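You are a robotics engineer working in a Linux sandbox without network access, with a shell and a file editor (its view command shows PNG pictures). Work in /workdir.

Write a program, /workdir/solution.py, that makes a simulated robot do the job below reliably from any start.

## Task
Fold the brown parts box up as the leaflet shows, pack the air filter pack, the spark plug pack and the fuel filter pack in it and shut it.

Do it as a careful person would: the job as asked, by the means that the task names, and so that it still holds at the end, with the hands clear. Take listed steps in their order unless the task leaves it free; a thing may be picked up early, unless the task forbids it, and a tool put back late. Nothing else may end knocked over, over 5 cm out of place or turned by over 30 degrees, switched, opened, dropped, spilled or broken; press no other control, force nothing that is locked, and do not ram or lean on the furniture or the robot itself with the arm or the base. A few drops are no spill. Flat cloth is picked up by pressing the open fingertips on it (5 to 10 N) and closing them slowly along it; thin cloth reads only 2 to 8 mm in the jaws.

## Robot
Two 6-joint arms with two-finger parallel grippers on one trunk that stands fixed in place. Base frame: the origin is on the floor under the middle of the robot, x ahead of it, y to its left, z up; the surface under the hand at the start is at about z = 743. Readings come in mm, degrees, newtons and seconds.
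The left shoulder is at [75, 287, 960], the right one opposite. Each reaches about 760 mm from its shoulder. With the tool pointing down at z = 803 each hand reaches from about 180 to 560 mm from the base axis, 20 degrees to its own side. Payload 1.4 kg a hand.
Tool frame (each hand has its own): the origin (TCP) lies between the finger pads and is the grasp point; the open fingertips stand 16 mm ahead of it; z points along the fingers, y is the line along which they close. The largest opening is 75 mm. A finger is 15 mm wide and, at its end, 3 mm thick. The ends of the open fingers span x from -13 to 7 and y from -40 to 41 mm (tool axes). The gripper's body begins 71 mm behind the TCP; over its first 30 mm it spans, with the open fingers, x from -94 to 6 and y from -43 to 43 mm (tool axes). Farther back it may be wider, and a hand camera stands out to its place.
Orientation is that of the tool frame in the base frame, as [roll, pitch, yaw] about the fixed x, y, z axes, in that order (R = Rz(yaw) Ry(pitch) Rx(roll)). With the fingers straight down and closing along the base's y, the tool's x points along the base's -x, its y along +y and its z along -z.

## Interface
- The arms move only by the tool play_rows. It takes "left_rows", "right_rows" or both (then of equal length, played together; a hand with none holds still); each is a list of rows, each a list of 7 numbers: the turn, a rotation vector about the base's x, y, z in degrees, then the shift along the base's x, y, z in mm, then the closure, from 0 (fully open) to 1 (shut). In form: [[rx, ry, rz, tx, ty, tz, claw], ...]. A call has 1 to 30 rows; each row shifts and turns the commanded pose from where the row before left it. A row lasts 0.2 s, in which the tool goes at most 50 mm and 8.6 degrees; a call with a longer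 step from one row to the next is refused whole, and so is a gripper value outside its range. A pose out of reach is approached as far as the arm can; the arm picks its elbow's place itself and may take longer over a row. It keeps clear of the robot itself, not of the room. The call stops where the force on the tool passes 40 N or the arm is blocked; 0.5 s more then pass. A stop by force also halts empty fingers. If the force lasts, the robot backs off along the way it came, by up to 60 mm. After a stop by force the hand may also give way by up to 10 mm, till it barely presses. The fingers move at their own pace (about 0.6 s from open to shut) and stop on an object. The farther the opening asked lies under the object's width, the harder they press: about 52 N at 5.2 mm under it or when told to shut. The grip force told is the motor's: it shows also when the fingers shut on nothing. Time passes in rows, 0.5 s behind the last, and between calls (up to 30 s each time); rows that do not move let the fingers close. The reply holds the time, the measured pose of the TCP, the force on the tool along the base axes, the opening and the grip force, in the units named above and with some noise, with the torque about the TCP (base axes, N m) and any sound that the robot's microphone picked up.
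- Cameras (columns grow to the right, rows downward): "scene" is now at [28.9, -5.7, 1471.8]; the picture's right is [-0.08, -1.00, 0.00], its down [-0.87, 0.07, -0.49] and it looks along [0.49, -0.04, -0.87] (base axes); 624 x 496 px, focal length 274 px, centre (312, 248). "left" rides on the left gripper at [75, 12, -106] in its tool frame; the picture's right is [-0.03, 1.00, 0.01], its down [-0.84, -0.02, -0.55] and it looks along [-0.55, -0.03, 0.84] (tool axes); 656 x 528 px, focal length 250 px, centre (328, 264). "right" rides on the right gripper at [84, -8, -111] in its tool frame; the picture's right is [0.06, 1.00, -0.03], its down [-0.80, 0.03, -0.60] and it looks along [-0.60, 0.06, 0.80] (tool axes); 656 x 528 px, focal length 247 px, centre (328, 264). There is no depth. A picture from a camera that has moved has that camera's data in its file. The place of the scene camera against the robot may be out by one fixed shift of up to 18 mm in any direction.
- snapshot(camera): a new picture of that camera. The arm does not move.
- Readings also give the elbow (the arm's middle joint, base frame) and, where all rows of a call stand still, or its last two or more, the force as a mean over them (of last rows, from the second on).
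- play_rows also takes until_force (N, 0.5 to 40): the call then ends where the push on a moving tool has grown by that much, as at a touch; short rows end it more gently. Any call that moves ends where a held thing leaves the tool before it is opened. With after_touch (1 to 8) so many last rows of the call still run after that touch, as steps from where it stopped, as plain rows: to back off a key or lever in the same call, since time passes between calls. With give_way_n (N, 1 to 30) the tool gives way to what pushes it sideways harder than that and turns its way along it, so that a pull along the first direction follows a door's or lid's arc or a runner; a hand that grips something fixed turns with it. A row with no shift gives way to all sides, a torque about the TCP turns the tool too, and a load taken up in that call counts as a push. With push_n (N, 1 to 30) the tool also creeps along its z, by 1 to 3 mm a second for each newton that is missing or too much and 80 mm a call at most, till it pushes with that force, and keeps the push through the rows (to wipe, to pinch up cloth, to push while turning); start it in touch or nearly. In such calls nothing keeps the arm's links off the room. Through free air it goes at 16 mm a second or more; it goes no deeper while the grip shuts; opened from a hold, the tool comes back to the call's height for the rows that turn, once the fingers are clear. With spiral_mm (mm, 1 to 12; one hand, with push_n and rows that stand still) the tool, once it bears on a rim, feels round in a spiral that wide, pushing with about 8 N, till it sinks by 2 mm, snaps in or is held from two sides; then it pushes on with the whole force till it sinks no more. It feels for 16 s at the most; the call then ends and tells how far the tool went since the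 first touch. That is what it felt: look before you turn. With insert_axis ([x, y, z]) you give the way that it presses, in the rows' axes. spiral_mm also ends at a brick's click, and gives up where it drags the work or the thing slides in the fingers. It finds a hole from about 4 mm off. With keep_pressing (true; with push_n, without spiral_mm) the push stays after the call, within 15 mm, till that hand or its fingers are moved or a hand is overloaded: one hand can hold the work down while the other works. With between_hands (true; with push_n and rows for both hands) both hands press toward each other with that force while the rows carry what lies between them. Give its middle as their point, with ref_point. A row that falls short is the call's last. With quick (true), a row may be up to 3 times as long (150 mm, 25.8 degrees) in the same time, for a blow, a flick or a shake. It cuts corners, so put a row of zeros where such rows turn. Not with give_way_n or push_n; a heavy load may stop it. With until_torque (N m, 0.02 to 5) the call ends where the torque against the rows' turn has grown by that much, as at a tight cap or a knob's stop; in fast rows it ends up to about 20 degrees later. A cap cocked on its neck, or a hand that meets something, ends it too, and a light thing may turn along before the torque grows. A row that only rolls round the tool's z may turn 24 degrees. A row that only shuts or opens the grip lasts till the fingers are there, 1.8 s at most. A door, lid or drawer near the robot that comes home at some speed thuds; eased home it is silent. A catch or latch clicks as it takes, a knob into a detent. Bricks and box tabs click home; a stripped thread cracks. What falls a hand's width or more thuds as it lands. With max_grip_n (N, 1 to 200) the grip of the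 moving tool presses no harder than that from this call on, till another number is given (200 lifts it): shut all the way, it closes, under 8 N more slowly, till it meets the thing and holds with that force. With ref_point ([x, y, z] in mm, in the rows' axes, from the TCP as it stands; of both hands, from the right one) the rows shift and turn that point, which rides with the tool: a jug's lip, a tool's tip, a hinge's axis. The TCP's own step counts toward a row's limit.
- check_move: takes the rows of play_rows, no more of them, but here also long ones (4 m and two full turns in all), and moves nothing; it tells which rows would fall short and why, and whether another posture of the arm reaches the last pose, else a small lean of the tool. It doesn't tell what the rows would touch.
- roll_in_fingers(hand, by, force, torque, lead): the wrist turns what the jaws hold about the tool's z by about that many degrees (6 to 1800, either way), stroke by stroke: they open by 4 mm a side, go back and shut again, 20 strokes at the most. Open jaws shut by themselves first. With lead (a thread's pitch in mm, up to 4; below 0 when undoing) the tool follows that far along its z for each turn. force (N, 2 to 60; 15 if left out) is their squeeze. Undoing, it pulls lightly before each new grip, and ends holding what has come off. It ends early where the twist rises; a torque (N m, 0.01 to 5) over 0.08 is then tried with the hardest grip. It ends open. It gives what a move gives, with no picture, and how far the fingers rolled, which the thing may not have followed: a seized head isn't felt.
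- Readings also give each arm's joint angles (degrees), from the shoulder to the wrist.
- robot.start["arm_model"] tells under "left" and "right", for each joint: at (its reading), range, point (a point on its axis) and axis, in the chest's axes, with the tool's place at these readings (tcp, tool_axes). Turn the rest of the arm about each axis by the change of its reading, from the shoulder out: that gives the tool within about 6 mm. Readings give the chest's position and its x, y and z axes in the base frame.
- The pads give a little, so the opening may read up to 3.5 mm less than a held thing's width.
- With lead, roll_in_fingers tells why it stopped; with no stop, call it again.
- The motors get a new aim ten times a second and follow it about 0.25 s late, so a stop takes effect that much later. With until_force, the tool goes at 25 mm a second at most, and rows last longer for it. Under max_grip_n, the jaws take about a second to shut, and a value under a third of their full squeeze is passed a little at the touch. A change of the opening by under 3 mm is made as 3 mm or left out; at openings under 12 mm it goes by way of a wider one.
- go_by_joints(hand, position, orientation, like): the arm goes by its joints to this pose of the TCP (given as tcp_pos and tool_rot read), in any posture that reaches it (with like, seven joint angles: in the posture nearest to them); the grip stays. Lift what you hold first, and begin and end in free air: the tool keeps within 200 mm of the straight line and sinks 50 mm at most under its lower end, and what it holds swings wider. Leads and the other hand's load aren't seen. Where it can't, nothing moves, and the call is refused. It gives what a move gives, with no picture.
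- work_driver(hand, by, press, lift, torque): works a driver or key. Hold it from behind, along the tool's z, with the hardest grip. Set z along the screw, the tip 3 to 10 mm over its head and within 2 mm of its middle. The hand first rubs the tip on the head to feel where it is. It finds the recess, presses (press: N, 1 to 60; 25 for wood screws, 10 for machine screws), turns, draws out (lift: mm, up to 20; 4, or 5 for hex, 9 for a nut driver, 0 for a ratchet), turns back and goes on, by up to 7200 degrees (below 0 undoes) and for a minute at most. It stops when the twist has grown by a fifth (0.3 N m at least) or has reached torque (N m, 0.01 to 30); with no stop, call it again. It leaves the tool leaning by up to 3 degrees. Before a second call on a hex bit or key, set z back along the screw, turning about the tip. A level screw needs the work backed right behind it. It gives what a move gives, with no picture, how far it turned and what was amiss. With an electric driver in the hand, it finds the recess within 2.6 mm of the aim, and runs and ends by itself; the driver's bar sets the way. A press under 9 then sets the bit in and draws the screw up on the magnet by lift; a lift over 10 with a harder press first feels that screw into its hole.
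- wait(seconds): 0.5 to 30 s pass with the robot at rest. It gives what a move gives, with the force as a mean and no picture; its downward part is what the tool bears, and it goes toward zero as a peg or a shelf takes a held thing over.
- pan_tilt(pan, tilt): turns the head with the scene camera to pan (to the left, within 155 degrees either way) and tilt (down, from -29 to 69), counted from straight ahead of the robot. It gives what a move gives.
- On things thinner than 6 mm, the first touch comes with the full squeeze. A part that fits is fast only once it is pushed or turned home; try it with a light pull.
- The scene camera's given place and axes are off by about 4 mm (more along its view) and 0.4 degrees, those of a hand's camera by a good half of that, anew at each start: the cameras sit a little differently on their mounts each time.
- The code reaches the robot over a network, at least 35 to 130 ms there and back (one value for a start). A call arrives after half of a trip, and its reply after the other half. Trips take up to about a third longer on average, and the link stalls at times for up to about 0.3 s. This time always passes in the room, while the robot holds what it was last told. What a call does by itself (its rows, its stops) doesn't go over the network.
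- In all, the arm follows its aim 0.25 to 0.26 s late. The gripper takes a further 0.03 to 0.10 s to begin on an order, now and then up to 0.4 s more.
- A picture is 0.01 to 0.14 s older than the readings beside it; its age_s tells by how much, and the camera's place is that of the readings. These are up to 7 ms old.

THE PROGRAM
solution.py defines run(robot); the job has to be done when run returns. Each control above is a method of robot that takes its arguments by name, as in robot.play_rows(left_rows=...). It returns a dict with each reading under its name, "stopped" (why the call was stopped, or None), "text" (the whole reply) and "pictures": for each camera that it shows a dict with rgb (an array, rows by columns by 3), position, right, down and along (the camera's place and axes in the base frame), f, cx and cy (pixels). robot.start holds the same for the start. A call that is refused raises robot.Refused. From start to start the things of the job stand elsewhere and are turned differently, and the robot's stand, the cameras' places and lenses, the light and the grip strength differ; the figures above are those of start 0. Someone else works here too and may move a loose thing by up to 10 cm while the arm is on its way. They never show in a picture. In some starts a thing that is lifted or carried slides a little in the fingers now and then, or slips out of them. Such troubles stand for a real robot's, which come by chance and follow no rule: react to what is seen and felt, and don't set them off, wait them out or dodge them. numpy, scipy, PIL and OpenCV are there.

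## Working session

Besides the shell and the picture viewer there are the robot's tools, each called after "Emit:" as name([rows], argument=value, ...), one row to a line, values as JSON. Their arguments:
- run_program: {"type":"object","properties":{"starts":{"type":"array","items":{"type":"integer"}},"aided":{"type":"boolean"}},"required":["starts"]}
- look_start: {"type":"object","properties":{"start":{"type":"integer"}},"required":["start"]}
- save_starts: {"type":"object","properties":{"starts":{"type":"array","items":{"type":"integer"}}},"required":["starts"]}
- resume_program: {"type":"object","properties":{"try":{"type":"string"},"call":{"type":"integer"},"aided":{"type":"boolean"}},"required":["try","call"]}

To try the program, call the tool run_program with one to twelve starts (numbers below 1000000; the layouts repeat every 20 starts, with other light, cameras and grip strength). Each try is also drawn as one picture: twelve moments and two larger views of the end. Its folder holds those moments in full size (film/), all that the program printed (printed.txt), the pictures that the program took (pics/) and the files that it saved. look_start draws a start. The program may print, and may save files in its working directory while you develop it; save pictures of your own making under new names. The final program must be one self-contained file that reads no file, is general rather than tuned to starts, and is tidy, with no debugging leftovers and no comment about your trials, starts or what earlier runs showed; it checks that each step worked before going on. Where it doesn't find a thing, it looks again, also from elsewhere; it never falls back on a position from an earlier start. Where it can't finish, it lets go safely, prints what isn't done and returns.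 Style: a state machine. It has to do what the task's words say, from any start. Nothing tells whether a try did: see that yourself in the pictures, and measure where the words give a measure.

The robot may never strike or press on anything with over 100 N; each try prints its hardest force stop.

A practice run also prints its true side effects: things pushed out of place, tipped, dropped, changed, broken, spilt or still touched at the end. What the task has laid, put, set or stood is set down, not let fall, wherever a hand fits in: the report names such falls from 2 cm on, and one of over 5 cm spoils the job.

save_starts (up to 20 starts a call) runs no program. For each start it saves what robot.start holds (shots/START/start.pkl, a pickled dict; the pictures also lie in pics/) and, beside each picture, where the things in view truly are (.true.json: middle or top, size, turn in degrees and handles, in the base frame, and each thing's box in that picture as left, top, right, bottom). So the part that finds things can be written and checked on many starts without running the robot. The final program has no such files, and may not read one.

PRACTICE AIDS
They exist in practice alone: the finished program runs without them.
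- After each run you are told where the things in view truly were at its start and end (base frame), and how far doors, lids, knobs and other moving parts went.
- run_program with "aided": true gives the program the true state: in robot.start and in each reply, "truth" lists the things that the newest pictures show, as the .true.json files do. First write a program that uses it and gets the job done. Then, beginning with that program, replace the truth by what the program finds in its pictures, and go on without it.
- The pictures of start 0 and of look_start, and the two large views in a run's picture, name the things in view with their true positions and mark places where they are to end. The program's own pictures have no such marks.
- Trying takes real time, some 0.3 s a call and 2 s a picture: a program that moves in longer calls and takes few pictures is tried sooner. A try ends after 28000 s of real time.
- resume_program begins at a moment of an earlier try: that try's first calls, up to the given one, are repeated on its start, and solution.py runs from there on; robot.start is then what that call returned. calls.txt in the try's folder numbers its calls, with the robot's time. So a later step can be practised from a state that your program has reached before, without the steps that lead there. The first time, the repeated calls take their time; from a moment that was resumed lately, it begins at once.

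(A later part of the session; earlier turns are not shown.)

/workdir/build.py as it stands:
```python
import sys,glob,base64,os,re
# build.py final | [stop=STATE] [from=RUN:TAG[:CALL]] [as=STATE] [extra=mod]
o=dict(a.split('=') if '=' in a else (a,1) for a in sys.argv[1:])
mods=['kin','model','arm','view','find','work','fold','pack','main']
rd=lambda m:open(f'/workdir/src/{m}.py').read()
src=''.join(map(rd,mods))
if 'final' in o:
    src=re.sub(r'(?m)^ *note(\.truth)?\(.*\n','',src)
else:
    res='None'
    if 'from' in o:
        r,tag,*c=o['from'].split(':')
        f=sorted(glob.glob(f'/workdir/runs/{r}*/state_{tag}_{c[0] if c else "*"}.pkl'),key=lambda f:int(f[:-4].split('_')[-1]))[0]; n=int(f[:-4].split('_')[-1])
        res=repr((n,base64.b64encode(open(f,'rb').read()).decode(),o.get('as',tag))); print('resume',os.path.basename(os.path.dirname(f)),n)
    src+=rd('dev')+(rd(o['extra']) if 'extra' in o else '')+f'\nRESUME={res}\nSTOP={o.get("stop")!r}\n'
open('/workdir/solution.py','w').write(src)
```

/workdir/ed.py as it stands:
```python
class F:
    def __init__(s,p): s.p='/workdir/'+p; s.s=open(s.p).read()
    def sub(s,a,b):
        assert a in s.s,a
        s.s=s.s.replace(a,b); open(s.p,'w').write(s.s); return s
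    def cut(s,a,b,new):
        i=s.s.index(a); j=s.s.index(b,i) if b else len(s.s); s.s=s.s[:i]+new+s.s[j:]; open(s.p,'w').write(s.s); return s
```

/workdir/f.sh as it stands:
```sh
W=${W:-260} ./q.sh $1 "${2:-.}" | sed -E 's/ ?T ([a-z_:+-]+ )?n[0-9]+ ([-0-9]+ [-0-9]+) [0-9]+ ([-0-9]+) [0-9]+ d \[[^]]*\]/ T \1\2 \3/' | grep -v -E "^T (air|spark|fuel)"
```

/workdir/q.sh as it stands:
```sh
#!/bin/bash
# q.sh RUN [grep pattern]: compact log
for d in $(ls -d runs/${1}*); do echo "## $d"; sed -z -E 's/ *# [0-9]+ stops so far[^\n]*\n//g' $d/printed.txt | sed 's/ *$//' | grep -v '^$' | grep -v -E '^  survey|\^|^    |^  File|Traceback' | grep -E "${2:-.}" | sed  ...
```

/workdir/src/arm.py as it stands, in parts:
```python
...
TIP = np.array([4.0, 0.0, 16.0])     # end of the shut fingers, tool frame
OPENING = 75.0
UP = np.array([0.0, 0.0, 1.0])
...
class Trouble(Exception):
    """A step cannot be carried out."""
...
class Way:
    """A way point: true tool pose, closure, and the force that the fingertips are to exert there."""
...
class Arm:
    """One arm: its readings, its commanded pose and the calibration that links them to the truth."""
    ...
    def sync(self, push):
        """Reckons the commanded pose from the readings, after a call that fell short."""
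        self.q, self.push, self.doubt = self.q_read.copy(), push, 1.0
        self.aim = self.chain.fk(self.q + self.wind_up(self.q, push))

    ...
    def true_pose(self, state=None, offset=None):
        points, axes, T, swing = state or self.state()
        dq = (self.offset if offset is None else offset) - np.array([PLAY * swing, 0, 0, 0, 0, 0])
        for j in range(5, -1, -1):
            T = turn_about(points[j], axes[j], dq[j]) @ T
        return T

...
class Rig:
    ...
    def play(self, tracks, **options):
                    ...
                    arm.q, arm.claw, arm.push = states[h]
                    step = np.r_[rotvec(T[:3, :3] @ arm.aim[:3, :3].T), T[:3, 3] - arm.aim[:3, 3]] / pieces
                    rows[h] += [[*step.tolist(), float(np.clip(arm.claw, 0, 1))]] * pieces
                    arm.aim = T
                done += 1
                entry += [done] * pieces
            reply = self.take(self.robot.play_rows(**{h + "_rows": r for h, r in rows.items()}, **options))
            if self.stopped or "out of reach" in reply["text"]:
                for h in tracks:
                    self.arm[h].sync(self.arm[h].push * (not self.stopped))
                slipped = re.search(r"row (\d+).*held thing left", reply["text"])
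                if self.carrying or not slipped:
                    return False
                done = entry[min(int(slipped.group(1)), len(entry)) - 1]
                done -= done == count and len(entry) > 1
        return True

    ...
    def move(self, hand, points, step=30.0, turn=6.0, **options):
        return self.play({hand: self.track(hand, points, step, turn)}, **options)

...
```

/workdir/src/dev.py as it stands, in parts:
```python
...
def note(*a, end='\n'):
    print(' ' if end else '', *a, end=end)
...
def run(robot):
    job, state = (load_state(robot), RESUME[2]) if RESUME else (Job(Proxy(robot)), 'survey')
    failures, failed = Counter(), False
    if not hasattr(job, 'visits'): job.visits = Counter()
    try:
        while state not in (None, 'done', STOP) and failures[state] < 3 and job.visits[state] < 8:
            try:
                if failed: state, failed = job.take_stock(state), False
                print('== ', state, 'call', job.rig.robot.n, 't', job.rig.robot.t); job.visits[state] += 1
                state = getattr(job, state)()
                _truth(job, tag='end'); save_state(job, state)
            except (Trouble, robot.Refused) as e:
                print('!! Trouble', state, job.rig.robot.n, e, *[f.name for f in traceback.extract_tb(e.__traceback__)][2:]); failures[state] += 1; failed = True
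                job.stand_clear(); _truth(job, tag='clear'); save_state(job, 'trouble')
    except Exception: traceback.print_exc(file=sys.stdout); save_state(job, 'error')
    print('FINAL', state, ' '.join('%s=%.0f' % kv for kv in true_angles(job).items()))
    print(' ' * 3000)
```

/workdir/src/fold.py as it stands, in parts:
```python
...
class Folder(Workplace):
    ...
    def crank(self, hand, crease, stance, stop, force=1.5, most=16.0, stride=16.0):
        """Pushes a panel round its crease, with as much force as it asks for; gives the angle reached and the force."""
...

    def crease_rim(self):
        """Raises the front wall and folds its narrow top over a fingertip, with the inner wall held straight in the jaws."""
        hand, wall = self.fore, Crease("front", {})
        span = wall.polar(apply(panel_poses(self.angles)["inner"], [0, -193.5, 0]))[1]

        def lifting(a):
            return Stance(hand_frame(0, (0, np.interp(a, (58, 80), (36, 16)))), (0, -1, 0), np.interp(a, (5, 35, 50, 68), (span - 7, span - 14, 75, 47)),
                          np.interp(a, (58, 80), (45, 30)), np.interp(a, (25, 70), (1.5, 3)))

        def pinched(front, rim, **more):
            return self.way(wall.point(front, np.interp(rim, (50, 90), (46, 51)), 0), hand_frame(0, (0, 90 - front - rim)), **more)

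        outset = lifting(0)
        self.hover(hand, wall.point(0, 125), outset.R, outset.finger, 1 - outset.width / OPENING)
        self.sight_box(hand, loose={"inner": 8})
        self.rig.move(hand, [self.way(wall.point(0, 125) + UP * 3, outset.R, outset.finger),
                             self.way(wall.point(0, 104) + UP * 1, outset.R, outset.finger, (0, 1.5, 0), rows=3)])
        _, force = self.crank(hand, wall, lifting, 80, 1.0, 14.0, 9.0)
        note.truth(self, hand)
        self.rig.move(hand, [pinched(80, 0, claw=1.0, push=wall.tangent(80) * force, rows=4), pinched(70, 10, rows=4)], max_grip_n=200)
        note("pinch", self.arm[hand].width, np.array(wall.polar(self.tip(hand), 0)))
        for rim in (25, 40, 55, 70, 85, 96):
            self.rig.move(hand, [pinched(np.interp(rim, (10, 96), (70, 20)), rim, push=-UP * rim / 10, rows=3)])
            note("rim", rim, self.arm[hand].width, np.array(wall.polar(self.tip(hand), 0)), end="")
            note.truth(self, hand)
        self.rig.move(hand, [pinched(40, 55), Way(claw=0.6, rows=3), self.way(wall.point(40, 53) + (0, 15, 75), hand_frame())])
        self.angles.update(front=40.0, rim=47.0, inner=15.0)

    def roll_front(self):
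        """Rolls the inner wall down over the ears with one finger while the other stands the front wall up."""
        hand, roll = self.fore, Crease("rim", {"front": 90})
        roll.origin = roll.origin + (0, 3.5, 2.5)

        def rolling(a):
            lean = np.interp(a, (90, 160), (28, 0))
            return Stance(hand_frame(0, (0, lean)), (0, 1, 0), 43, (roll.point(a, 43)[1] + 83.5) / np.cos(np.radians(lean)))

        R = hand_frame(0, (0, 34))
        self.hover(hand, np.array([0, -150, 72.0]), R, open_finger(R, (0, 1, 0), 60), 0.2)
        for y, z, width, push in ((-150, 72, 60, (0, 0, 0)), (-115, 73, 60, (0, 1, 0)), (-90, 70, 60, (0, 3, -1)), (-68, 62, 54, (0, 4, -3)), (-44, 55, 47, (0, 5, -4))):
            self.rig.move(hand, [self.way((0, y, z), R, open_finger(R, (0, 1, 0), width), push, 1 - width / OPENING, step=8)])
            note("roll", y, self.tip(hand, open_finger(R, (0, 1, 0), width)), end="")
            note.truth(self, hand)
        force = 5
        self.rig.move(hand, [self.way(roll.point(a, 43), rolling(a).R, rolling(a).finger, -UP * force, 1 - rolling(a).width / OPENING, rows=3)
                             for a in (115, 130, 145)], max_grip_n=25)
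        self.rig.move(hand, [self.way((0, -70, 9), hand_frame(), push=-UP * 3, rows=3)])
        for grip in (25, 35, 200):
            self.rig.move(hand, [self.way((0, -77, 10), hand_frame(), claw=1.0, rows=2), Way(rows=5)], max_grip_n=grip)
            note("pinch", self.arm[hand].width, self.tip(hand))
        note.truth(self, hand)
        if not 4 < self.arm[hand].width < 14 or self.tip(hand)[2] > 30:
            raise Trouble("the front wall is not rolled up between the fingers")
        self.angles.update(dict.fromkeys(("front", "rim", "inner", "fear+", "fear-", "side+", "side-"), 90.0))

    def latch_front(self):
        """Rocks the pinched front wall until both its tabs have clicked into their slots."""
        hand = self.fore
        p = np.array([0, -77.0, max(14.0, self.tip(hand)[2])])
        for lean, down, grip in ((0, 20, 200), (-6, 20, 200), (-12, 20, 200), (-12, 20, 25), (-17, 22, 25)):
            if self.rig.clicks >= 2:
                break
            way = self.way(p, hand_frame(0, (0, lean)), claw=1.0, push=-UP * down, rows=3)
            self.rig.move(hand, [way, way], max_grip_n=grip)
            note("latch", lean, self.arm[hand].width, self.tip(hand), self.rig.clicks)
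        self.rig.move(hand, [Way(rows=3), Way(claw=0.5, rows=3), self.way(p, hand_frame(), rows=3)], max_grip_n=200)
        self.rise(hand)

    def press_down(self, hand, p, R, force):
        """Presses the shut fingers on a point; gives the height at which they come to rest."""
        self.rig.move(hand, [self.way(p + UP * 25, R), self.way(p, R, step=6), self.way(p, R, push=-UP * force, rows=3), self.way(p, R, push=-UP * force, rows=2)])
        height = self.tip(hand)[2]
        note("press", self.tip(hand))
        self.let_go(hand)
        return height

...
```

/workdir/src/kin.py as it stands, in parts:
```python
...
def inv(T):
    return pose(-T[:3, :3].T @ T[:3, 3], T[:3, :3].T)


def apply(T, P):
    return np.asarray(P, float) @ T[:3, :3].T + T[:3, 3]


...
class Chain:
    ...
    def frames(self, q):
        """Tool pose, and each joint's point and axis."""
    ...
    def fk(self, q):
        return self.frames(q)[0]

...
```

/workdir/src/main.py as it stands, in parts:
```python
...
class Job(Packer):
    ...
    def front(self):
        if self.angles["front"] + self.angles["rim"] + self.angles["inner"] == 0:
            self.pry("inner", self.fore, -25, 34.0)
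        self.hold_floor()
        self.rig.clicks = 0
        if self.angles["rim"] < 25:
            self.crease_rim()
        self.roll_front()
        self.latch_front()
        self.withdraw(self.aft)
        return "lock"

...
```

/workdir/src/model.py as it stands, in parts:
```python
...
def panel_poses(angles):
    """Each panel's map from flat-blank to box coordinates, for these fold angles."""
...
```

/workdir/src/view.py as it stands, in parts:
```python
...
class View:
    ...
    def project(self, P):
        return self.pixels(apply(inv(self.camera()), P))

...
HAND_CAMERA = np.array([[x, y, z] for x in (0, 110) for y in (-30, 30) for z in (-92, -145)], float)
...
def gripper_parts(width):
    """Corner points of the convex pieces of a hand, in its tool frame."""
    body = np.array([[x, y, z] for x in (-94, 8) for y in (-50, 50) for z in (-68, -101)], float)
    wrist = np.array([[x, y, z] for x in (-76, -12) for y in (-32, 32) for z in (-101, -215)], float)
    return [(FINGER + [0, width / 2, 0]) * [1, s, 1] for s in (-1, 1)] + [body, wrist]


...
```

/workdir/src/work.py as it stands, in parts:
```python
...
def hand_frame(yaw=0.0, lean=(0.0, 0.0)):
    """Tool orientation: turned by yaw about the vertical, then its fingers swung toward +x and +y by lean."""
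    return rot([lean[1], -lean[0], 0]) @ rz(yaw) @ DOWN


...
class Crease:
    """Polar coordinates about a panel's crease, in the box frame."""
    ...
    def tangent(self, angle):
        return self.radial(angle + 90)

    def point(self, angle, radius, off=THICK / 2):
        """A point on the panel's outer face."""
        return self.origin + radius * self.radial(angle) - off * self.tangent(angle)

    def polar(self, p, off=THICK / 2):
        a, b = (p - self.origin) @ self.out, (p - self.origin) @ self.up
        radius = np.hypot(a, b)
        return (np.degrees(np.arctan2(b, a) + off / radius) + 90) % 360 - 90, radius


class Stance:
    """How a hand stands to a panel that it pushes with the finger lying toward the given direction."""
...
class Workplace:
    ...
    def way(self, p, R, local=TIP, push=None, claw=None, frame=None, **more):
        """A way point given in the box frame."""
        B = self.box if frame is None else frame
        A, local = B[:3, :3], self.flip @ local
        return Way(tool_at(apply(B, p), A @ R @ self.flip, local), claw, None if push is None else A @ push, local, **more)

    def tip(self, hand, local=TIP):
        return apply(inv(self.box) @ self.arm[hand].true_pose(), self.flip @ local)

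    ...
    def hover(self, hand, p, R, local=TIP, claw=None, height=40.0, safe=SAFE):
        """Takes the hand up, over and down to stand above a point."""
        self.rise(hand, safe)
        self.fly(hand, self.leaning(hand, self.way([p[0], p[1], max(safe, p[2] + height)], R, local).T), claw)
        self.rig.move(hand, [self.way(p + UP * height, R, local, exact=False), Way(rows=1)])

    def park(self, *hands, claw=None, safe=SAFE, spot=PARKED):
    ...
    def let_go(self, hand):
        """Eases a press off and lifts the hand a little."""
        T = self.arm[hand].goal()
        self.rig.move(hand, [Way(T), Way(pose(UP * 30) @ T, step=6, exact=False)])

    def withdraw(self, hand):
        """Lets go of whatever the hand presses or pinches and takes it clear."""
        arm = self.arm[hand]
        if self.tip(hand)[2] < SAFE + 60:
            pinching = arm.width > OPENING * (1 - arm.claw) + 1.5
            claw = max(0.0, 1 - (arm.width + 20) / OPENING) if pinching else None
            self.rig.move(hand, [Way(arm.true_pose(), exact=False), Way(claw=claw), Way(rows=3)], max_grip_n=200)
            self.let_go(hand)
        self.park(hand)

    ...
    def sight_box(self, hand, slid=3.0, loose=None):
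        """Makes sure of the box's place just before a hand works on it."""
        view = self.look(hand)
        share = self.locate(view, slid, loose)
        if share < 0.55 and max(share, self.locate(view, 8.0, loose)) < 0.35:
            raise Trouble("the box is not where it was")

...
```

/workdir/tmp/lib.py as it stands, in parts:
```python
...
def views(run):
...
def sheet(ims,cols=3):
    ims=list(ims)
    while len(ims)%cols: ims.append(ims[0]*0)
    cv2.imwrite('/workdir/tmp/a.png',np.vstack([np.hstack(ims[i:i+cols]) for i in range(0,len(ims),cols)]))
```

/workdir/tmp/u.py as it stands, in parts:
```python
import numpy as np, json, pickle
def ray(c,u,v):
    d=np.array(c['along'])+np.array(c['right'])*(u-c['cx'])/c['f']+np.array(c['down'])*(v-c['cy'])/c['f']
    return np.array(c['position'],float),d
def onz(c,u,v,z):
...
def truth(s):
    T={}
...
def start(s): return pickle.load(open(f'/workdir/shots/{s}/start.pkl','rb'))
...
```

```bash
cd /workdir && grep -E "^ *(46[3-9]|47[0-5])\b" runs/069_start30/calls.txt | tr '\n' ';'; ls runs/069_start30/film; cat > tmp/t1.py <<'E'
from lib import *
V=[v for v in views('069') if 435<=v.r['n']<=477]
print([(v.r['n'],v.name) for v in V])
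ims=[]
for v in [V[0],V[2],V[-4],V[-3],V[-2],V[-1]]:
    m=v.rgb[::-1,::-1,::-1] if v.arm else v.rgb[...,::-1]
    ims.append(cv2.convertScaleAbs(cv2.resize(m,(500,400)),alpha=1.5))
    print(v.r['n'],[apply(inv(v.r['box'])@T,TIP).round() for T,w,q in v.r['hands'].values()],[q.round() for T,w,q in v.r['hands'].values()])
sheet(ims,3)
E
cd tmp && python3 t1.py
```

```text
463 644.8 s play_rows;464 646.8 s play_rows;465 646.9 s snapshot;466 648.5 s play_rows;467 650.4 s play_rows;468 651.7 s play_rows;469 654.5 s play_rows;470 657.0 s play_rows;471 658.8 s play_rows;472 660.3 s play_rows;473 664.2 s play_rows;474 664.3 s snapshot;475 665.4 s pan_tilt;00_0s.png
01_54s.png
02_131s.png
03_204s.png
04_400s.png
05_587s.png
06_701s.png
07_748s.png
08_805s.png
09_866s.png
10_914s.png
11_953s.png
[(436, 'right'), (438, 'right'), (440, 'right'), (442, 'right'), (444, 'right'), (446, 'scene'), (451, 'right'), (453, 'right'), (455, 'right'), (457, 'right'), (459, 'right'), (465, 'right'), (474, 'scene'), (476, 'scene')]
436 [array([-2., 49., -6.]), array([  -3., -111.,   29.])] [array([ 40.,  46., 104.,   5.,  67., -39.]), array([18., 40., 99., 42., 95., 17.])]
440 [array([-2., 49., -6.]), array([  -3., -117.,   14.])] [array([ 40.,  46., 104.,   5.,  67., -39.]), array([ 22.,  45.,  95.,  45., 105.,  22.])]
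459 [array([-1., 49., -6.]), array([ -2., -58.,  37.])] [array([ 40.,  46., 104.,   5.,  67., -39.]), array([ 10.,  39., 107.,  28.,  59.,  10.])]
465 [array([-1., 48., -6.]), array([ -2., -76.,   7.])] [array([ 40.,  46., 104.,   5.,  67., -39.]), array([22., 44., 97., 39., 93., 21.])]
474 [array([-83., 425., 297.]), array([-142., -337.,  218.])] [array([-3., -7., 96., 76., 97., -7.]), array([-25.,  -2., 110.,  72.,  93., -28.])]
476 [array([-84., 426., 297.]), array([-142., -337.,  218.])] [array([-3., -7., 96., 76., 97., -7.]), array([-25.,  -2., 110.,  72.,  93., -28.])]
```

View /workdir/tmp/a.png

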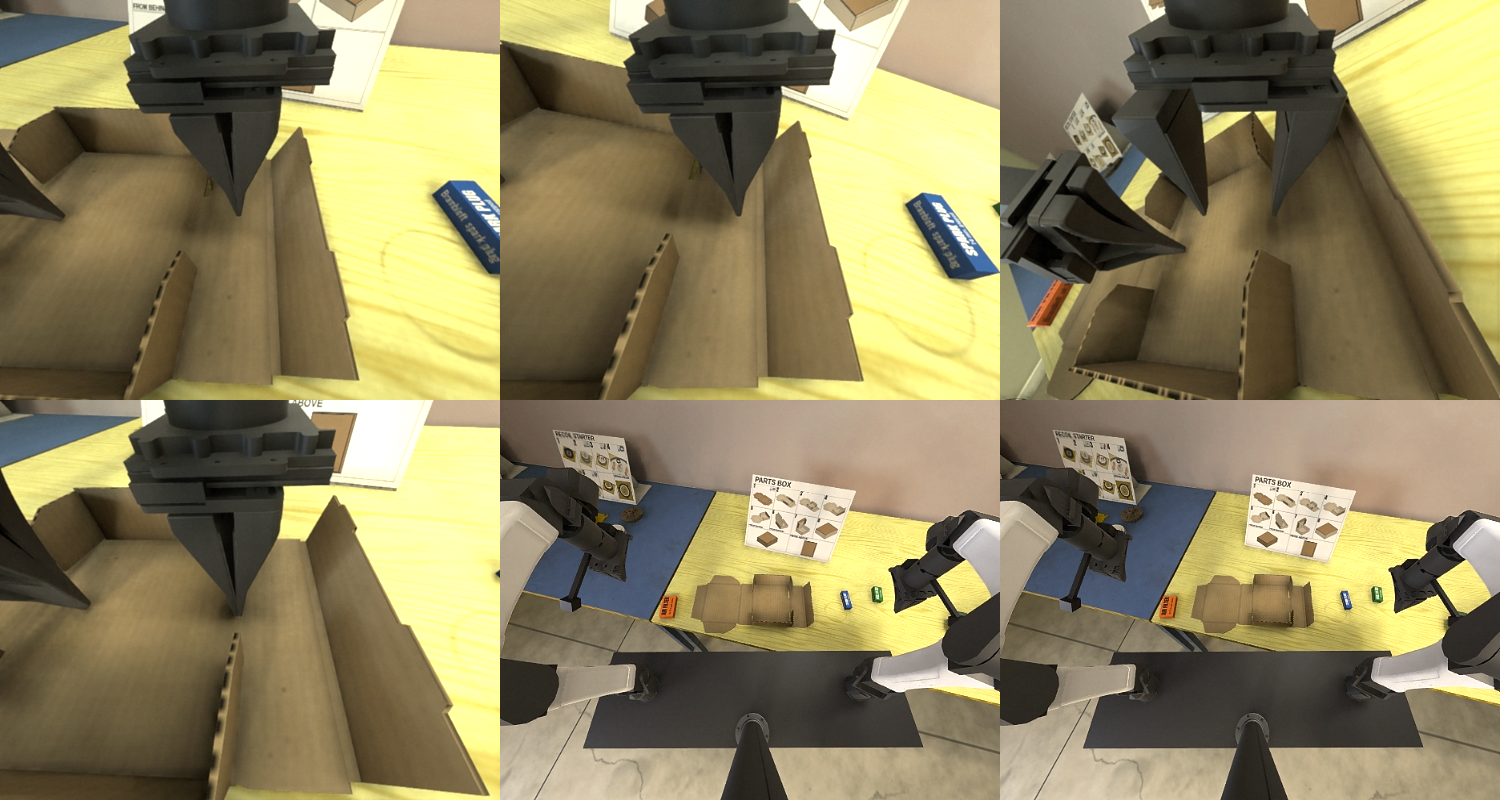

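```bash
cd /workdir && cat > tmp/t1.py <<'E'
from lib import *
V=[v for v in views('069') if v.r['n']==446]+[v for v in views('067') if v.r['n']==591]
ims=[]
st=start(7)
for v in V:
    c=v.project(apply(v.r['box'],[0,30,150])).astype(int); o=c-[110,90]; k=3.6
    m=cv2.convertScaleAbs(cv2.resize(v.rgb[o[1]:o[1]+180,o[0]:o[0]+220,::-1],None,fx=k,fy=k,interpolation=cv2.INTER_CUBIC),alpha=1); m=(255*(m/255.)**.5).astype(np.uint8)
    for h,(T,w,q) in v.r['hands'].items():
        a=Arm(h,st); _,P,ax=a.chain.frames(q); print(h,q.round(),apply(inv(v.r['box']),P[2:]).round().tolist(), apply(inv(a.chain.fk(q)),P[3:]).round().tolist())
        for part in gripper_parts(w)+[HAND_CAMERA]:
            uv=((v.project(apply(T,part))-o+.5)*k).astype(np.int32); cv2.polylines(m,[cv2.convexHull(uv)],True,(0,255,255),1)
        for p in P: cv2.circle(m,tuple(((v.project(p)-o+.5)*k).astype(int).tolist()),4,(0,0,255),-1)
    ims.append(m)
sheet(ims,2)
E
cd tmp && python3 t1.py
```

```text
left [ 40.  46. 104.   5.  67. -39.] [[-181.0, 251.0, 412.0], [-42.0, 141.0, 233.0], [12.0, 99.0, 183.0], [-14.0, 102.0, 137.0]] [[-62.0, -22.0, -234.0], [-75.0, 25.0, -166.0], [-44.0, 0.0, -131.0]]
right [18. 32. 93. 55. 93. 16.] [[-179.0, -167.0, 451.0], [43.0, -91.0, 359.0], [80.0, -78.0, 285.0], [43.0, -93.0, 250.0]] [[-45.0, -4.0, -240.0], [-82.0, 11.0, -166.0], [-44.0, 0.0, -131.0]]
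left [ 41.  46.  95.  15.  71. -43.] [[-177.0, 263.0, 396.0], [-30.0, 125.0, 245.0], [19.0, 80.0, 194.0], [-5.0, 86.0, 147.0]] [[-60.0, -17.0, -236.0], [-73.0, 27.0, -166.0], [-44.0, 0.0, -131.0]]
right [24. 40. 75. 68. 99. 20.] [[-179.0, -122.0, 414.0], [51.0, -32.0, 365.0], [83.0, -19.0, 288.0], [47.0, -39.0, 256.0]] [[-48.0, -11.0, -239.0], [-81.0, 13.0, -166.0], [-44.0, 0.0, -131.0]]
```

View /workdir/tmp/a.png

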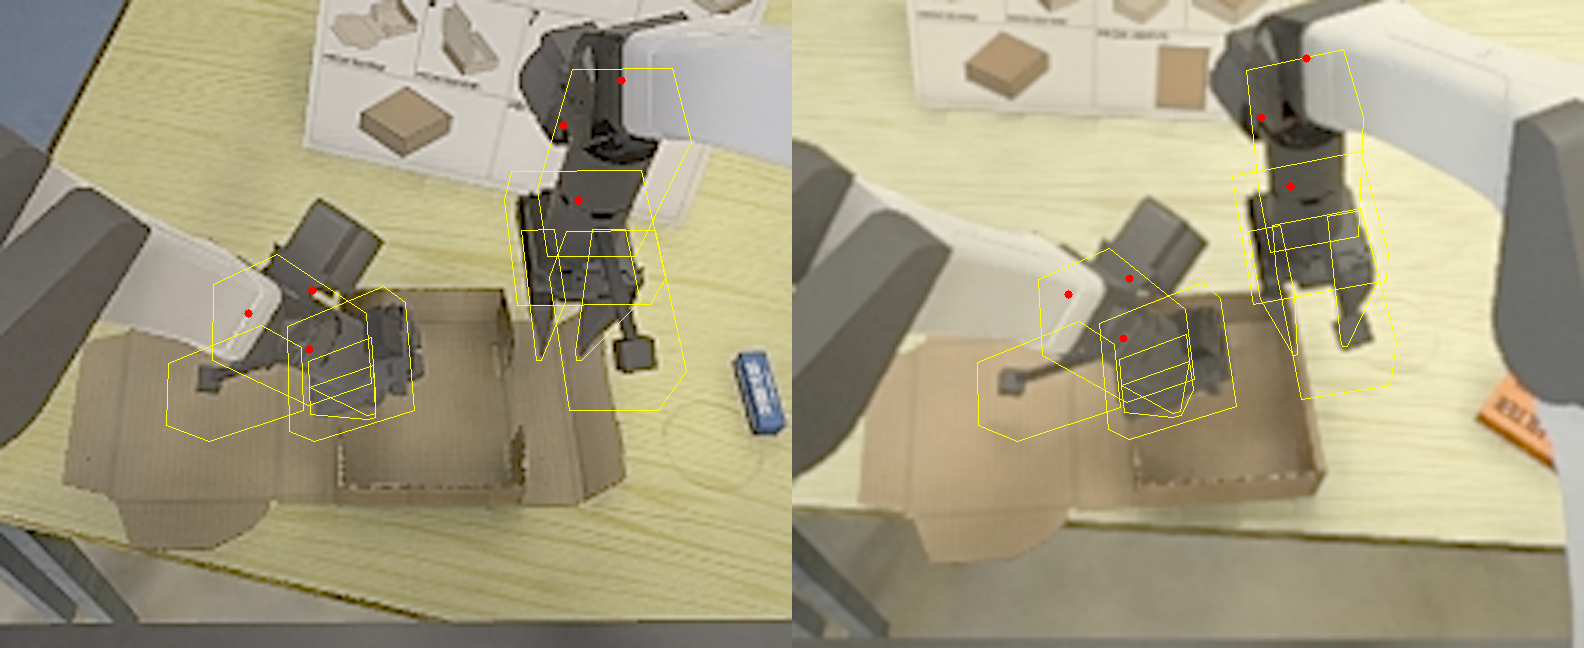

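```bash
cd /workdir && cat > solution.py <<'E'
def run(robot):
    r=robot.start
    def show(r): print(r['right_tcp_pos'],r['right_tool_rot'],r['right_contact_force'],'|',r['left_tcp_pos'],r['left_contact_force'],r['left_wrist_torque'],r.get('stopped'))
    show(r)
    for k in range(9):
        r=robot.play_rows(right_rows=[[0,0,0,0,0,5,1]]*2); show(r)
        if k in (1,4) or r['stopped']:
            robot.snapshot(camera='scene'); robot.snapshot(camera='left')
        if r['stopped']: break
    print(' '*3000)
E
```

```text
(no output)
```

Emit:
resume_program(try="069_start30", call=467)

```text
start 30: the program ran to its end; ended at 660 s after 13 calls; force stops 0; side effects: kit box is still touched; picture: runs/070_start30/film.png
truly, at the start (base frame, mm): brown parts box middle [455.0, -155.0, 732.0], turned -29.0 degrees; air filter pack middle [441.0, 268.0, 741.0], turned 13.0 degrees; brown parts box inside top [456.0, -153.0, 734.0], turned -29.0 degrees; spark plug pack middle [217.0, -262.0, 742.0], turned 57.0 degrees; fuel filter pack middle [426.0, -541.0, 742.0], turned -12.0 degrees; brown parts box inner wall middle [373.0, -301.0, 732.0], turned to -0.0 degrees (shut 90.0, open 0.0); brown parts box wall top middle [387.0, -275.0, 732.0], turned to -0.0 degrees (shut 90.0, open 0.0); brown parts box front wall middle [402.0, -249.0, 732.0], turned to -0.0 degrees (shut 90.0, open 0.0); brown parts box left side middle [347.0, -94.0, 732.0], turned to 0.0 degrees (shut 90.0, open 0.0); brown parts box left back ear middle [400.0, -1.0, 732.0], turned to 0.0 degrees (shut 90.0, open 0.0); brown parts box left front ear middle [295.0, -188.0, 732.0], turned to -0.0 degrees (shut 90.0, open 0.0); brown parts box right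 front ear middle [509.0, -309.0, 732.0], turned to -0.0 degrees (shut 90.0, open 0.0); brown parts box left lid wing middle [462.0, 88.0, 732.0], turned to 0.0 degrees (shut 90.0, open 0.0); brown parts box back wall middle [508.0, -60.0, 732.0], turned to -0.0 degrees (shut 90.0, open 0.0); brown parts box right side middle [562.0, -215.0, 732.0], turned to 0.0 degrees (shut 90.0, open 0.0); brown parts box lid middle [558.0, 30.0, 732.0], turned to 0.0 degrees (shut 90.0, open 0.0)
truly, at the end (base frame, mm): brown parts box middle [393.0, -83.0, 732.0], turned -2.0 degrees; brown parts box inside top [393.0, -81.0, 734.0], turned -2.0 degrees; spark plug pack middle [401.0, -402.0, 742.0], turned 1.0 degrees; brown parts box back wall middle [396.0, 25.0, 732.0], turned to 0.0 degrees (shut 90.0, open 0.0); brown parts box left back ear middle [326.0, -2.0, 760.0], turned to 89.6 degrees (shut 90.0, open 0.0); brown parts box right back ear middle [475.0, -5.0, 768.0], turned to 86.0 degrees (shut 90.0, open 0.0); brown parts box left side middle [295.0, -80.0, 759.0], turned to 86.6 degrees (shut 90.0, open 0.0); brown parts box right side middle [499.0, -86.0, 757.0], turned to 67.8 degrees (shut 90.0, open 0.0); brown parts box right front ear middle [470.0, -165.0, 768.0], turned to 86.3 degrees (shut 90.0, open 0.0); brown parts box left front ear middle [321.0, -160.0, 760.0], turned to 86.7 degrees (shut 90.0, open 0.0); brown parts box inner wall middle [388.0, -232.0, 758.0], turned to 70.2 degrees (shut 90.0, open 0.0); brown parts box front wall middle [389.0, -191.0, 732.0], turned to 0.1 degrees (shut 90.0, open 0.0); brown parts box wall top middle [388.0, -221.0, 732.0], turned to 3.1 degrees (shut 90.0, open 0.0); brown parts box lid middle [399.0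, 128.0, 732.0], turned to -0.0 degrees (shut 90.0, open 0.0); brown parts box right lid wing middle [512.0, 128.0, 732.0], turned to 0.1 degrees (shut 90.0, open 0.0); brown parts box left lid wing middle [287.0, 135.0, 732.0], turned to 0.1 degrees (shut 90.0, open 0.0)
truly, parts that move: brown parts box inner wall turns from 90 (shut) to 0 (open) degrees: -0 at the start, -0 to 121.5 on the way, 70.2 at the end; brown parts box wall top turns from 90 (shut) to 0 (open) degrees: -0 at the start, -0 to 14.7 on the way, 3.1 at the end; brown parts box front wall turns from 90 (shut) to 0 (open) degrees: -0 at the start, -0 to 14.2 on the way, 0.1 at the end; brown parts box left side turns from 90 (shut) to 0 (open) degrees: 0 at the start, 0 to 86.6 on the way, 86.6 at the end; brown parts box left back ear turns from 90 (shut) to 0 (open) degrees: 0 at the start, 0 to 89.7 on the way, 89.6 at the end; brown parts box left front ear turns from 90 (shut) to 0 (open) degrees: -0 at the start, -0 to 87.1 on the way, 86.7 at the end; brown parts box right front ear turns from 90 (shut) to 0 (open) degrees: -0 at the start, -0 to 96 on the way, 86.3 at the end; brown parts box left lid wing turns from 90 (shut) to 0 (open) degrees: 0 at the start, 0 to 0.1 on the way, 0.1 at the end
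```

```bash
cd /workdir && ./f.sh 070; ls runs/070*/pics
```

```text
## runs/070_start30
[403.7, -157.4, 768.6] [-177.6, 3.1, -179.0] [3.8, -0.9, -7.1] | [388.6, -23.7, 737.4] [-3.1, 2.9, 25.7] [-0.16, -0.21, -0.04] None
[403.8, -159.0, 777.3] [-177.4, 3.0, -179.2] [3.2, 0.2, -7.8] | [387.9, -24.7, 737.8] [-2.8, 2.5, 26.5] [-0.19, -0.18, -0.03] None
[395.2, -160.8, 800.6] [-176.9, 1.4, -179.0] [-0.8, -0.6, -1.1] | [390.3, -19.8, 736.5] [-2.6, 3.5, 25.7] [-0.19, -0.21, -0.02] None
[392.5, -160.5, 810.5] [-176.7, 0.7, -178.8] [-0.4, -0.5, -0.9] | [390.3, -19.8, 736.5] [-2.4, 3.3, 25.9] [-0.14, -0.19, -0.06] None
[391.5, -160.9, 819.7] [-176.6, 0.5, -178.8] [-2.8, -1.7, 0.5] | [390.3, -19.9, 736.6] [-2.5, 3.7, 25.5] [-0.17, -0.16, -0.01] None
[392.6, -160.8, 829.9] [-176.7, 0.7, -178.8] [-0.2, 0.9, -0.6] | [390.4, -19.9, 736.6] [-3.0, 3.6, 25.6] [-0.19, -0.16, -0.02] None
[392.1, -161.2, 839.3] [-176.6, 0.5, -178.8] [-1.2, -0.9, -1.4] | [390.4, -19.9, 736.6] [-1.8, 3.5, 25.7] [-0.16, -0.13, -0.03] None
[392.7, -161.1, 849.8] [-176.7, 0.7, -178.8] [0.2, 0.2, -0.8] | [390.4, -19.9, 736.6] [-3.1, 3.2, 25.2] [-0.17, -0.11, 0.0] None
[392.4, -160.7, 859.5] [-176.7, 0.6, -178.8] [-0.9, -0.7, -0.9] | [390.4, -19.9, 736.6] [-1.3, 2.8, 25.3] [-0.18, -0.14, 0.01] None
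[392.5, -160.5, 869.6] [-176.7, 0.7, -178.7] [-0.3, 0.3, 0.3] | [390.4, -20.0, 736.6] [-2.9, 3.4, 24.2] [-0.14, -0.16, -0.02] None
522_scene.json
522_scene.png
523_left.json
523_left.png
527_scene.json
527_scene.png
528_left.json
528_left.png
```

```bash
cd /workdir && python3 - <<'E'
from ed import F
F('src/fold.py').cut('''    def crease_rim(self):''','''    def roll_front(self):''','''    def raise_front(self):
        """Scoops the inner wall into the jaws, lifts the front wall by it and moves the grip down past the wall's narrow top."""
        hand, wall, inner = self.fore, Crease("front", {}), Crease("inner", self.angles)
        front, rim = self.angles["front"], self.angles["rim"]

        def scooping(a):
            return Stance(hand_frame(0, (0, 36)), (0, -1, 0), np.interp(a, (0, 50), (50, 41)), 40.0, np.interp(a, (25, 50), (2, 0)))

        def pinched(front, depth, force=0.0, **more):
            p = apply(panel_poses({"front": front, "inner": 54 - front})["inner"], [0, depth - 193.5, 0])
            return self.way(p, scooping(0).R, push=wall.tangent(front) * force, **more)

        outset, edge = scooping(0), inner.point(self.angles["inner"], 52) - UP * 10
        edge[2] = max(edge[2], 0)
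        self.hover(hand, edge - (0, 16, 0), outset.R, outset.finger, 1 - outset.width / OPENING)
        self.sight_box(hand, loose={"inner": 8})
        self.rig.move(hand, [self.way(edge - (0, 16, -2), outset.R, outset.finger), self.way(edge + (0, 6, 0), outset.R, outset.finger, (0, 2, 0), rows=3)])
        self.crank(hand, inner, scooping, 52 - front - rim, 1.0, 8.0, 12.0)
        self.rig.move(hand, [pinched(front, 38, claw=0.75, step=10), Way(claw=1.0), Way(rows=3)], max_grip_n=200)
        note("pinch", self.arm[hand].width, self.tip(hand), end="")
        note.truth(self, hand)
        if self.arm[hand].width < 1:
            raise Trouble("the inner wall is not between the fingers")
        self.rig.move(hand, [pinched(a, 38, 5.0, rows=2) for a in np.linspace(front, 56, 5)[1:]])
        note("carried", self.arm[hand].width, np.array(wall.polar(self.tip(hand), 0)), end="")
        note.truth(self, hand)
        self.rig.move(hand, [pinched(56, 38, 3.0, claw=0.8, rows=2), pinched(56, 38, 3.0, rows=2), pinched(58, 68, 4.0, step=6)])
        self.angles.update(front=26.0, inner=22.0)

    def crease_rim(self):
        """Folds the wall's top over a fingertip; the jaws hold the weaker crease beside it straight."""
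        hand, wall = self.fore, Crease("front", {})

        def pinched(front, rim, **more):
            return self.way(wall.point(front, np.interp(rim, (50, 90), (45, 51)), 0), hand_frame(0, (0, 90 - front - rim)), **more)

        self.rig.move(hand, [pinched(58, 0, claw=1.0, push=wall.tangent(58) * 4, rows=4), pinched(82, 0, push=wall.tangent(82) * 4)])
        note("pinch", self.arm[hand].width, np.array(wall.polar(self.tip(hand), 0)), end="")
        note.truth(self, hand)
        for rim in (25, 40, 55, 70, 85, 96):
            self.rig.move(hand, [pinched(np.interp(rim, (0, 96), (75, 20)), rim, push=-UP * rim / 15, rows=3)])
            note("rim", rim, self.arm[hand].width, np.array(wall.polar(self.tip(hand), 0)), end="")
            note.truth(self, hand)
        self.rig.move(hand, [pinched(40, 55), Way(claw=0.6, rows=3), self.way(wall.point(40, 53) + (0, 15, 75), hand_frame())])
        self.angles.update(front=40.0, rim=47.0, inner=15.0)

''').sub('''        self.rig.move(hand, [Way(rows=3), Way(claw=0.5, rows=3), self.way(p, hand_frame(), rows=3)], max_grip_n=200)
''','''        self.rig.move(hand, [self.way(p, hand_frame(), push=-UP * 8, rows=3), Way(claw=0.5, push=-UP * 4, rows=3), Way(rows=2)], max_grip_n=200)
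''')
F('src/main.py').sub('''            self.crease_rim()
''','''            self.raise_front()
            self.crease_rim()
''')
F('src/work.py').cut('''            pinching = arm.width''','''            self.let_go(hand)
        self.park(hand)''','''            self.rig.move(hand, [Way(arm.true_pose(), exact=False), Way(claw=max(0.0, 1 - (arm.width + 20) / OPENING)), Way(rows=3)], max_grip_n=200)
''')
F('src/arm.py').sub('''                for h in tracks:
                    self.arm[h].sync(''','''                for h in {*tracks, *re.findall(r"stopped in row \\d+ \\((left|right)", reply["text"])}:
                    self.arm[h].sync(''')
E
python3 build.py final && for a in "390 -85 0" ; do echo $a; python3 dry.py $a | grep -E "^\[|front"; done; python3 build.py from=068_start30:front stop=pack; sed -i 's/failures\[state\] < 3 and/failures[state] < MAXF and/' src/dev.py; sed -i "s/STOP={o.get(\"stop\")!r}/STOP={o.get(\"stop\")!r}\\\\nMAXF={o.get(\"maxf\",3)}/" build.py; python3 build.py from=068_start30:front stop=pack maxf=1; tail -3 solution.py | cut -c1-80
```

```text
390 -85 0
[]
resume 068_start30 409
resume 068_start30 409
RESUME=(409, 'eJzsfQVYVdnbPTY2FnY71tiJioLYgoUx1hgICraIXYg0iHSDdHf3hbvoFhFRsRDbsc
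STOP='pack'
MAXF=1
```

Emit:
resume_program(try="068_start30", call=409, aided=true)

```text
start 30: the program ran to its end; ended at 665 s after 62 calls; force stops 0; side effects: none; picture: runs/071_start30/film.png
truly, at the start (base frame, mm): brown parts box middle [455.0, -155.0, 732.0], turned -29.0 degrees; air filter pack middle [441.0, 268.0, 741.0], turned 13.0 degrees; brown parts box inside top [456.0, -153.0, 734.0], turned -29.0 degrees; spark plug pack middle [217.0, -262.0, 742.0], turned 57.0 degrees; fuel filter pack middle [426.0, -541.0, 742.0], turned -12.0 degrees; brown parts box inner wall middle [373.0, -301.0, 732.0], turned to -0.0 degrees (shut 90.0, open 0.0); brown parts box wall top middle [387.0, -275.0, 732.0], turned to -0.0 degrees (shut 90.0, open 0.0); brown parts box front wall middle [402.0, -249.0, 732.0], turned to -0.0 degrees (shut 90.0, open 0.0); brown parts box left side middle [347.0, -94.0, 732.0], turned to 0.0 degrees (shut 90.0, open 0.0); brown parts box left back ear middle [400.0, -1.0, 732.0], turned to 0.0 degrees (shut 90.0, open 0.0); brown parts box left front ear middle [295.0, -188.0, 732.0], turned to -0.0 degrees (shut 90.0, open 0.0); brown parts box right front ear middle [509.0, -309.0, 732.0], turned to -0.0 degrees (shut 90.0, open 0.0); brown parts box left lid wing middle [462.0, 88.0, 732.0], turned to 0.0 degrees (shut 90.0, open 0.0); brown parts box back wall middle [508.0, -60.0, 732.0], turned to -0.0 degrees (shut 90.0, open 0.0); brown parts box right side middle [562.0, -215.0, 732.0], turned to 0.0 degrees (shut 90.0, open 0.0); brown parts box lid middle [558.0, 30.0, 732.0], turned to 0.0 degrees (shut 90.0, open 0.0)
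truly, at the end (base frame, mm): brown parts box middle [392.0, -80.0, 732.0], turned 0.0 degrees; air filter pack middle [375.0, 346.0, 741.0], turned 1.0 degrees; brown parts box inside top [392.0, -79.0, 734.0], turned 0.0 degrees; spark plug pack middle [401.0, -402.0, 742.0], turned 1.0 degrees; fuel filter pack middle [426.0, -541.0, 742.0], turned -12.0 degrees; brown parts box inner wall middle [392.0, -217.0, 768.0], turned to 88.7 degrees (shut 90.0, open 0.0); brown parts box wall top middle [392.0, -218.0, 741.0], turned to 1.3 degrees (shut 90.0, open 0.0); brown parts box left front ear middle [323.0, -160.0, 760.0], turned to 86.9 degrees (shut 90.0, open 0.0); brown parts box lid flap middle [392.0, 229.0, 732.0], turned to 0.0 degrees (shut 90.0, open 0.0); brown parts box front wall middle [392.0, -188.0, 736.0], turned to 9.4 degrees (shut 90.0, open 0.0); brown parts box left lid wing middle [280.0, 134.0, 732.0], turned to 0.1 degrees (shut 90.0, open 0.0); brown parts box right front ear middle [462.0, -161.0, 761.0], turned to 85.6 degrees (shut 90.0, open 0.0); brown parts box left side middle [294.0, -80.0, 759.0], turned to 86.6 degrees (shut 90.0, open 0.0); brown parts box lid middle [392.0, 131.0, 732.0], turned to -0.0 degrees (shut 90.0, open 0.0)
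truly, parts that move: brown parts box inner wall turns from 90 (shut) to 0 (open) degrees: -0 at the start, -0 to 154.8 on the way, 88.7 at the end; brown parts box wall top turns from 90 (shut) to 0 (open) degrees: -0 at the start, -1.8 to 16.9 on the way, 1.3 at the end; brown parts box front wall turns from 90 (shut) to 0 (open) degrees: -0 at the start, -0 to 52.8 on the way, 9.4 at the end; brown parts box left side turns from 90 (shut) to 0 (open) degrees: 0 at the start, 0 to 86.6 on the way, 86.6 at the end; brown parts box left back ear turns from 90 (shut) to 0 (open) degrees: 0 at the start, 0 to 89.7 on the way, 89.6 at the end; brown parts box left front ear turns from 90 (shut) to 0 (open) degrees: -0 at the start, -0 to 87.1 on the way, 86.9 at the end; brown parts box right front ear turns from 90 (shut) to 0 (open) degrees: -0 at the start, -0 to 86.3 on the way, 85.6 at the end; brown parts box left lid wing turns from 90 (shut) to 0 (open) degrees: 0 at the start, 0 to 0.1 on the way, 0.1 at the end
```

```bash
cd /workdir && ./f.sh 071 | head -60
```

```text
## runs/071_start30
== front call 409 t 586.8
 hold left [-0.7 7.9 -6.7] [-2.2 3.4 25.1]
 locate right 0.76 170 [-0.6 -1.9 -0.4] {'inner': -3.0}
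 24/1/-7 32/0/-4 38/0/-2 46/1/-0 51/1/0
 pinch 2.2 [1.8 -153.3 17.1] T 391 -85 0 bear-=90 bear+=86 side-=87 side+=85 fear-=87 fear+=86 rim=6 inner=47
 carried 2.0 [54.2 81.2] T 391 -85 0 front=53 rim=-2 inner=4
 pinch 2.6 [54.3 68 ] T 393 -80 0 front=32 rim=13 inner=46
 rim 25 2.6 [45.4 64.6] T 393 -80 0 front=23 inner=55
 rim 40 2.6 [38.8 61 ] T 393 -80 0 front=15 inner=68
 rim 55 2.6 [34.8 57.3] T 393 -80 0 front=9 inner=78
 rim 70 2.6 [29 53.2] T 393 -80 0 front=3 inner=90
 rim 85 2.6 [25.5 50.5] T 393 -80 0 front=-0 inner=99
 rim 96 2.6 [25 48.5] T 393 -80 0 rim=9 inner=106
 T crease_rim 393 -80 0 front=15 rim=3 inner=55
 roll -150 [1.6 -149.1 72.6] T 394 -80 0
 roll -115 [0 -113.9 72 ] T 394 -80 0
 roll -90 [1.6 -87.7 70 ] T 394 -80 0 inner=66
 roll -68 [1.7 -75.4 59.9] T 394 -80 0 rim=10 inner=108
 roll -44 [0.6 -42.1 51.9] T 394 -80 0 inner=148
 pinch 0.0 [-1.5 -75.3 7.7]
 pinch 0.0 [-1.4 -75.1 7.7]
 pinch 0.0 [-1.4 -75.1 7.7]
 T 394 -80 0 front=9 rim=1 inner=89
!! Trouble front 462 the front wall is not rolled up between the fingers roll_front
 T clear 392 -80 0
FINAL front back=-0 bear-=90 bear+=86 side-=87 side+=85 lid=-0 fear-=87 fear+=86 wing-=0 wing+=0 front=9 rim=1 inner=89 flap=0
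```

```bash
cd /workdir && python3 - <<'E'
from ed import F
F('src/fold.py').cut('''        def pinched(front, depth''','''        outset, edge = scooping''','''        def pinched(front, depth, force=0.0, **more):
            slope = max(front, 54)
            p = apply(panel_poses({"front": front, "inner": slope - front})["inner"], [0, depth - 193.5, 0])
            return self.way(p, hand_frame(0, (0, 90 - slope)), push=wall.tangent(front) * force, **more)

''').cut('''        self.rig.move(hand, [pinched(a, 38, 5.0''','''    def crease_rim''','''        self.rig.move(hand, [pinched(a, 38, 4.5, rows=2) for a in np.linspace(front, 90, 7)[1:]])
        note("carried", self.arm[hand].width, np.array(wall.polar(self.tip(hand), 0)), end="")
        note.truth(self, hand)
        self.rig.move(hand, [pinched(75, 38, 2.0), pinched(60, 38), pinched(48, 38), Way(claw=0.25), Way(rows=4), pinched(48, 68, step=10), Way(rows=2)])
        note("slid", self.arm[hand].width, np.array(wall.polar(self.tip(hand), 0)), end="")
        note.truth(self, hand)
        self.angles.update(front=48.0, inner=20.0)

''').sub('''[pinched(58, 0, claw=1.0, push=wall.tangent(58) * 4, rows=4), pinched(82, 0, push=wall.tangent(82) * 4)]''','''[pinched(50, 4), Way(claw=1.0, rows=4), Way(rows=3)]''').sub("(0, 96), (75, 20)","(0, 96), (52, 20)")
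E
python3 build.py final && for a in "390 -85 0" ; do echo $a; python3 dry.py $a | grep -E "^\[|front"; done; python3 build.py from=068_start30:front stop=pack maxf=1
```

```text
390 -85 0
[]
resume 068_start30 409
```

Emit:
resume_program(try="068_start30", call=409, aided=true)

```text
start 30: the program ran to its end; ended at 676 s after 65 calls; force stops 0; side effects: none; picture: runs/072_start30/film.png
truly, at the start (base frame, mm): brown parts box middle [455.0, -155.0, 732.0], turned -29.0 degrees; air filter pack middle [441.0, 268.0, 741.0], turned 13.0 degrees; brown parts box inside top [456.0, -153.0, 734.0], turned -29.0 degrees; spark plug pack middle [217.0, -262.0, 742.0], turned 57.0 degrees; fuel filter pack middle [426.0, -541.0, 742.0], turned -12.0 degrees; brown parts box inner wall middle [373.0, -301.0, 732.0], turned to -0.0 degrees (shut 90.0, open 0.0); brown parts box wall top middle [387.0, -275.0, 732.0], turned to -0.0 degrees (shut 90.0, open 0.0); brown parts box front wall middle [402.0, -249.0, 732.0], turned to -0.0 degrees (shut 90.0, open 0.0); brown parts box left side middle [347.0, -94.0, 732.0], turned to 0.0 degrees (shut 90.0, open 0.0); brown parts box left back ear middle [400.0, -1.0, 732.0], turned to 0.0 degrees (shut 90.0, open 0.0); brown parts box left front ear middle [295.0, -188.0, 732.0], turned to -0.0 degrees (shut 90.0, open 0.0); brown parts box right front ear middle [509.0, -309.0, 732.0], turned to -0.0 degrees (shut 90.0, open 0.0); brown parts box left lid wing middle [462.0, 88.0, 732.0], turned to 0.0 degrees (shut 90.0, open 0.0); brown parts box back wall middle [508.0, -60.0, 732.0], turned to -0.0 degrees (shut 90.0, open 0.0); brown parts box right side middle [562.0, -215.0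, 732.0], turned to 0.0 degrees (shut 90.0, open 0.0); brown parts box lid middle [558.0, 30.0, 732.0], turned to 0.0 degrees (shut 90.0, open 0.0)
truly, at the end (base frame, mm): brown parts box middle [393.0, -85.0, 732.0], turned 0.0 degrees; air filter pack middle [375.0, 346.0, 741.0], turned 1.0 degrees; brown parts box inside top [393.0, -84.0, 734.0], turned 0.0 degrees; spark plug pack middle [401.0, -402.0, 742.0], turned 1.0 degrees; fuel filter pack middle [426.0, -541.0, 742.0], turned -12.0 degrees; brown parts box wall top middle [392.0, -190.0, 781.0], turned to 80.2 degrees (shut 90.0, open 0.0); brown parts box left front ear middle [315.0, -158.0, 766.0], turned to 101.1 degrees (shut 90.0, open 0.0); brown parts box inner wall middle [393.0, -163.0, 792.0], turned to 16.9 degrees (shut 90.0, open 0.0); brown parts box front wall middle [393.0, -180.0, 755.0], turned to 61.1 degrees (shut 90.0, open 0.0); brown parts box lid flap middle [393.0, 224.0, 732.0], turned to 0.0 degrees (shut 90.0, open 0.0); brown parts box left lid wing middle [281.0, 129.0, 732.0], turned to 0.1 degrees (shut 90.0, open 0.0); brown parts box lid middle [393.0, 126.0, 732.0], turned to 0.0 degrees (shut 90.0, open 0.0); brown parts box right front ear middle [473.0, -156.0, 767.0], turned to 104.6 degrees (shut 90.0, open 0.0); brown parts box left side middle [288.0, -85.0, 757.0], turned to 71.8 degrees (shut 90.0, open 0.0); brown parts box right lid wing middle [506.0, 129.0, 732.0], turned to 0.1 degrees (shut 90.0, open 0.0); brown parts box left back ear middle [316.0, -7.0, 766.0], turned to 89.7 degrees (shut 90.0, open 0.0)
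truly, parts that move: brown parts box inner wall turns from 90 (shut) to 0 (open) degrees: -0 at the start, -1.4 to 46.5 on the way, 16.9 at the end; brown parts box wall top turns from 90 (shut) to 0 (open) degrees: -0 at the start, -1.8 to 148.9 on the way, 80.2 at the end; brown parts box front wall turns from 90 (shut) to 0 (open) degrees: -0 at the start, -0 to 108.8 on the way, 61.1 at the end; brown parts box left side turns from 90 (shut) to 0 (open) degrees: 0 at the start, 0 to 86.6 on the way, 71.8 at the end; brown parts box left back ear turns from 90 (shut) to 0 (open) degrees: 0 at the start, 0 to 89.7 on the way, 89.7 at the end; brown parts box left front ear turns from 90 (shut) to 0 (open) degrees: -0 at the start, -0 to 172 on the way, 101.1 at the end; brown parts box right front ear turns from 90 (shut) to 0 (open) degrees: -0 at the start, -0 to 172 on the way, 104.6 at the end; brown parts box left lid wing turns from 90 (shut) to 0 (open) degrees: 0 at the start, 0 to 0.1 on the way, 0.1 at the end
```

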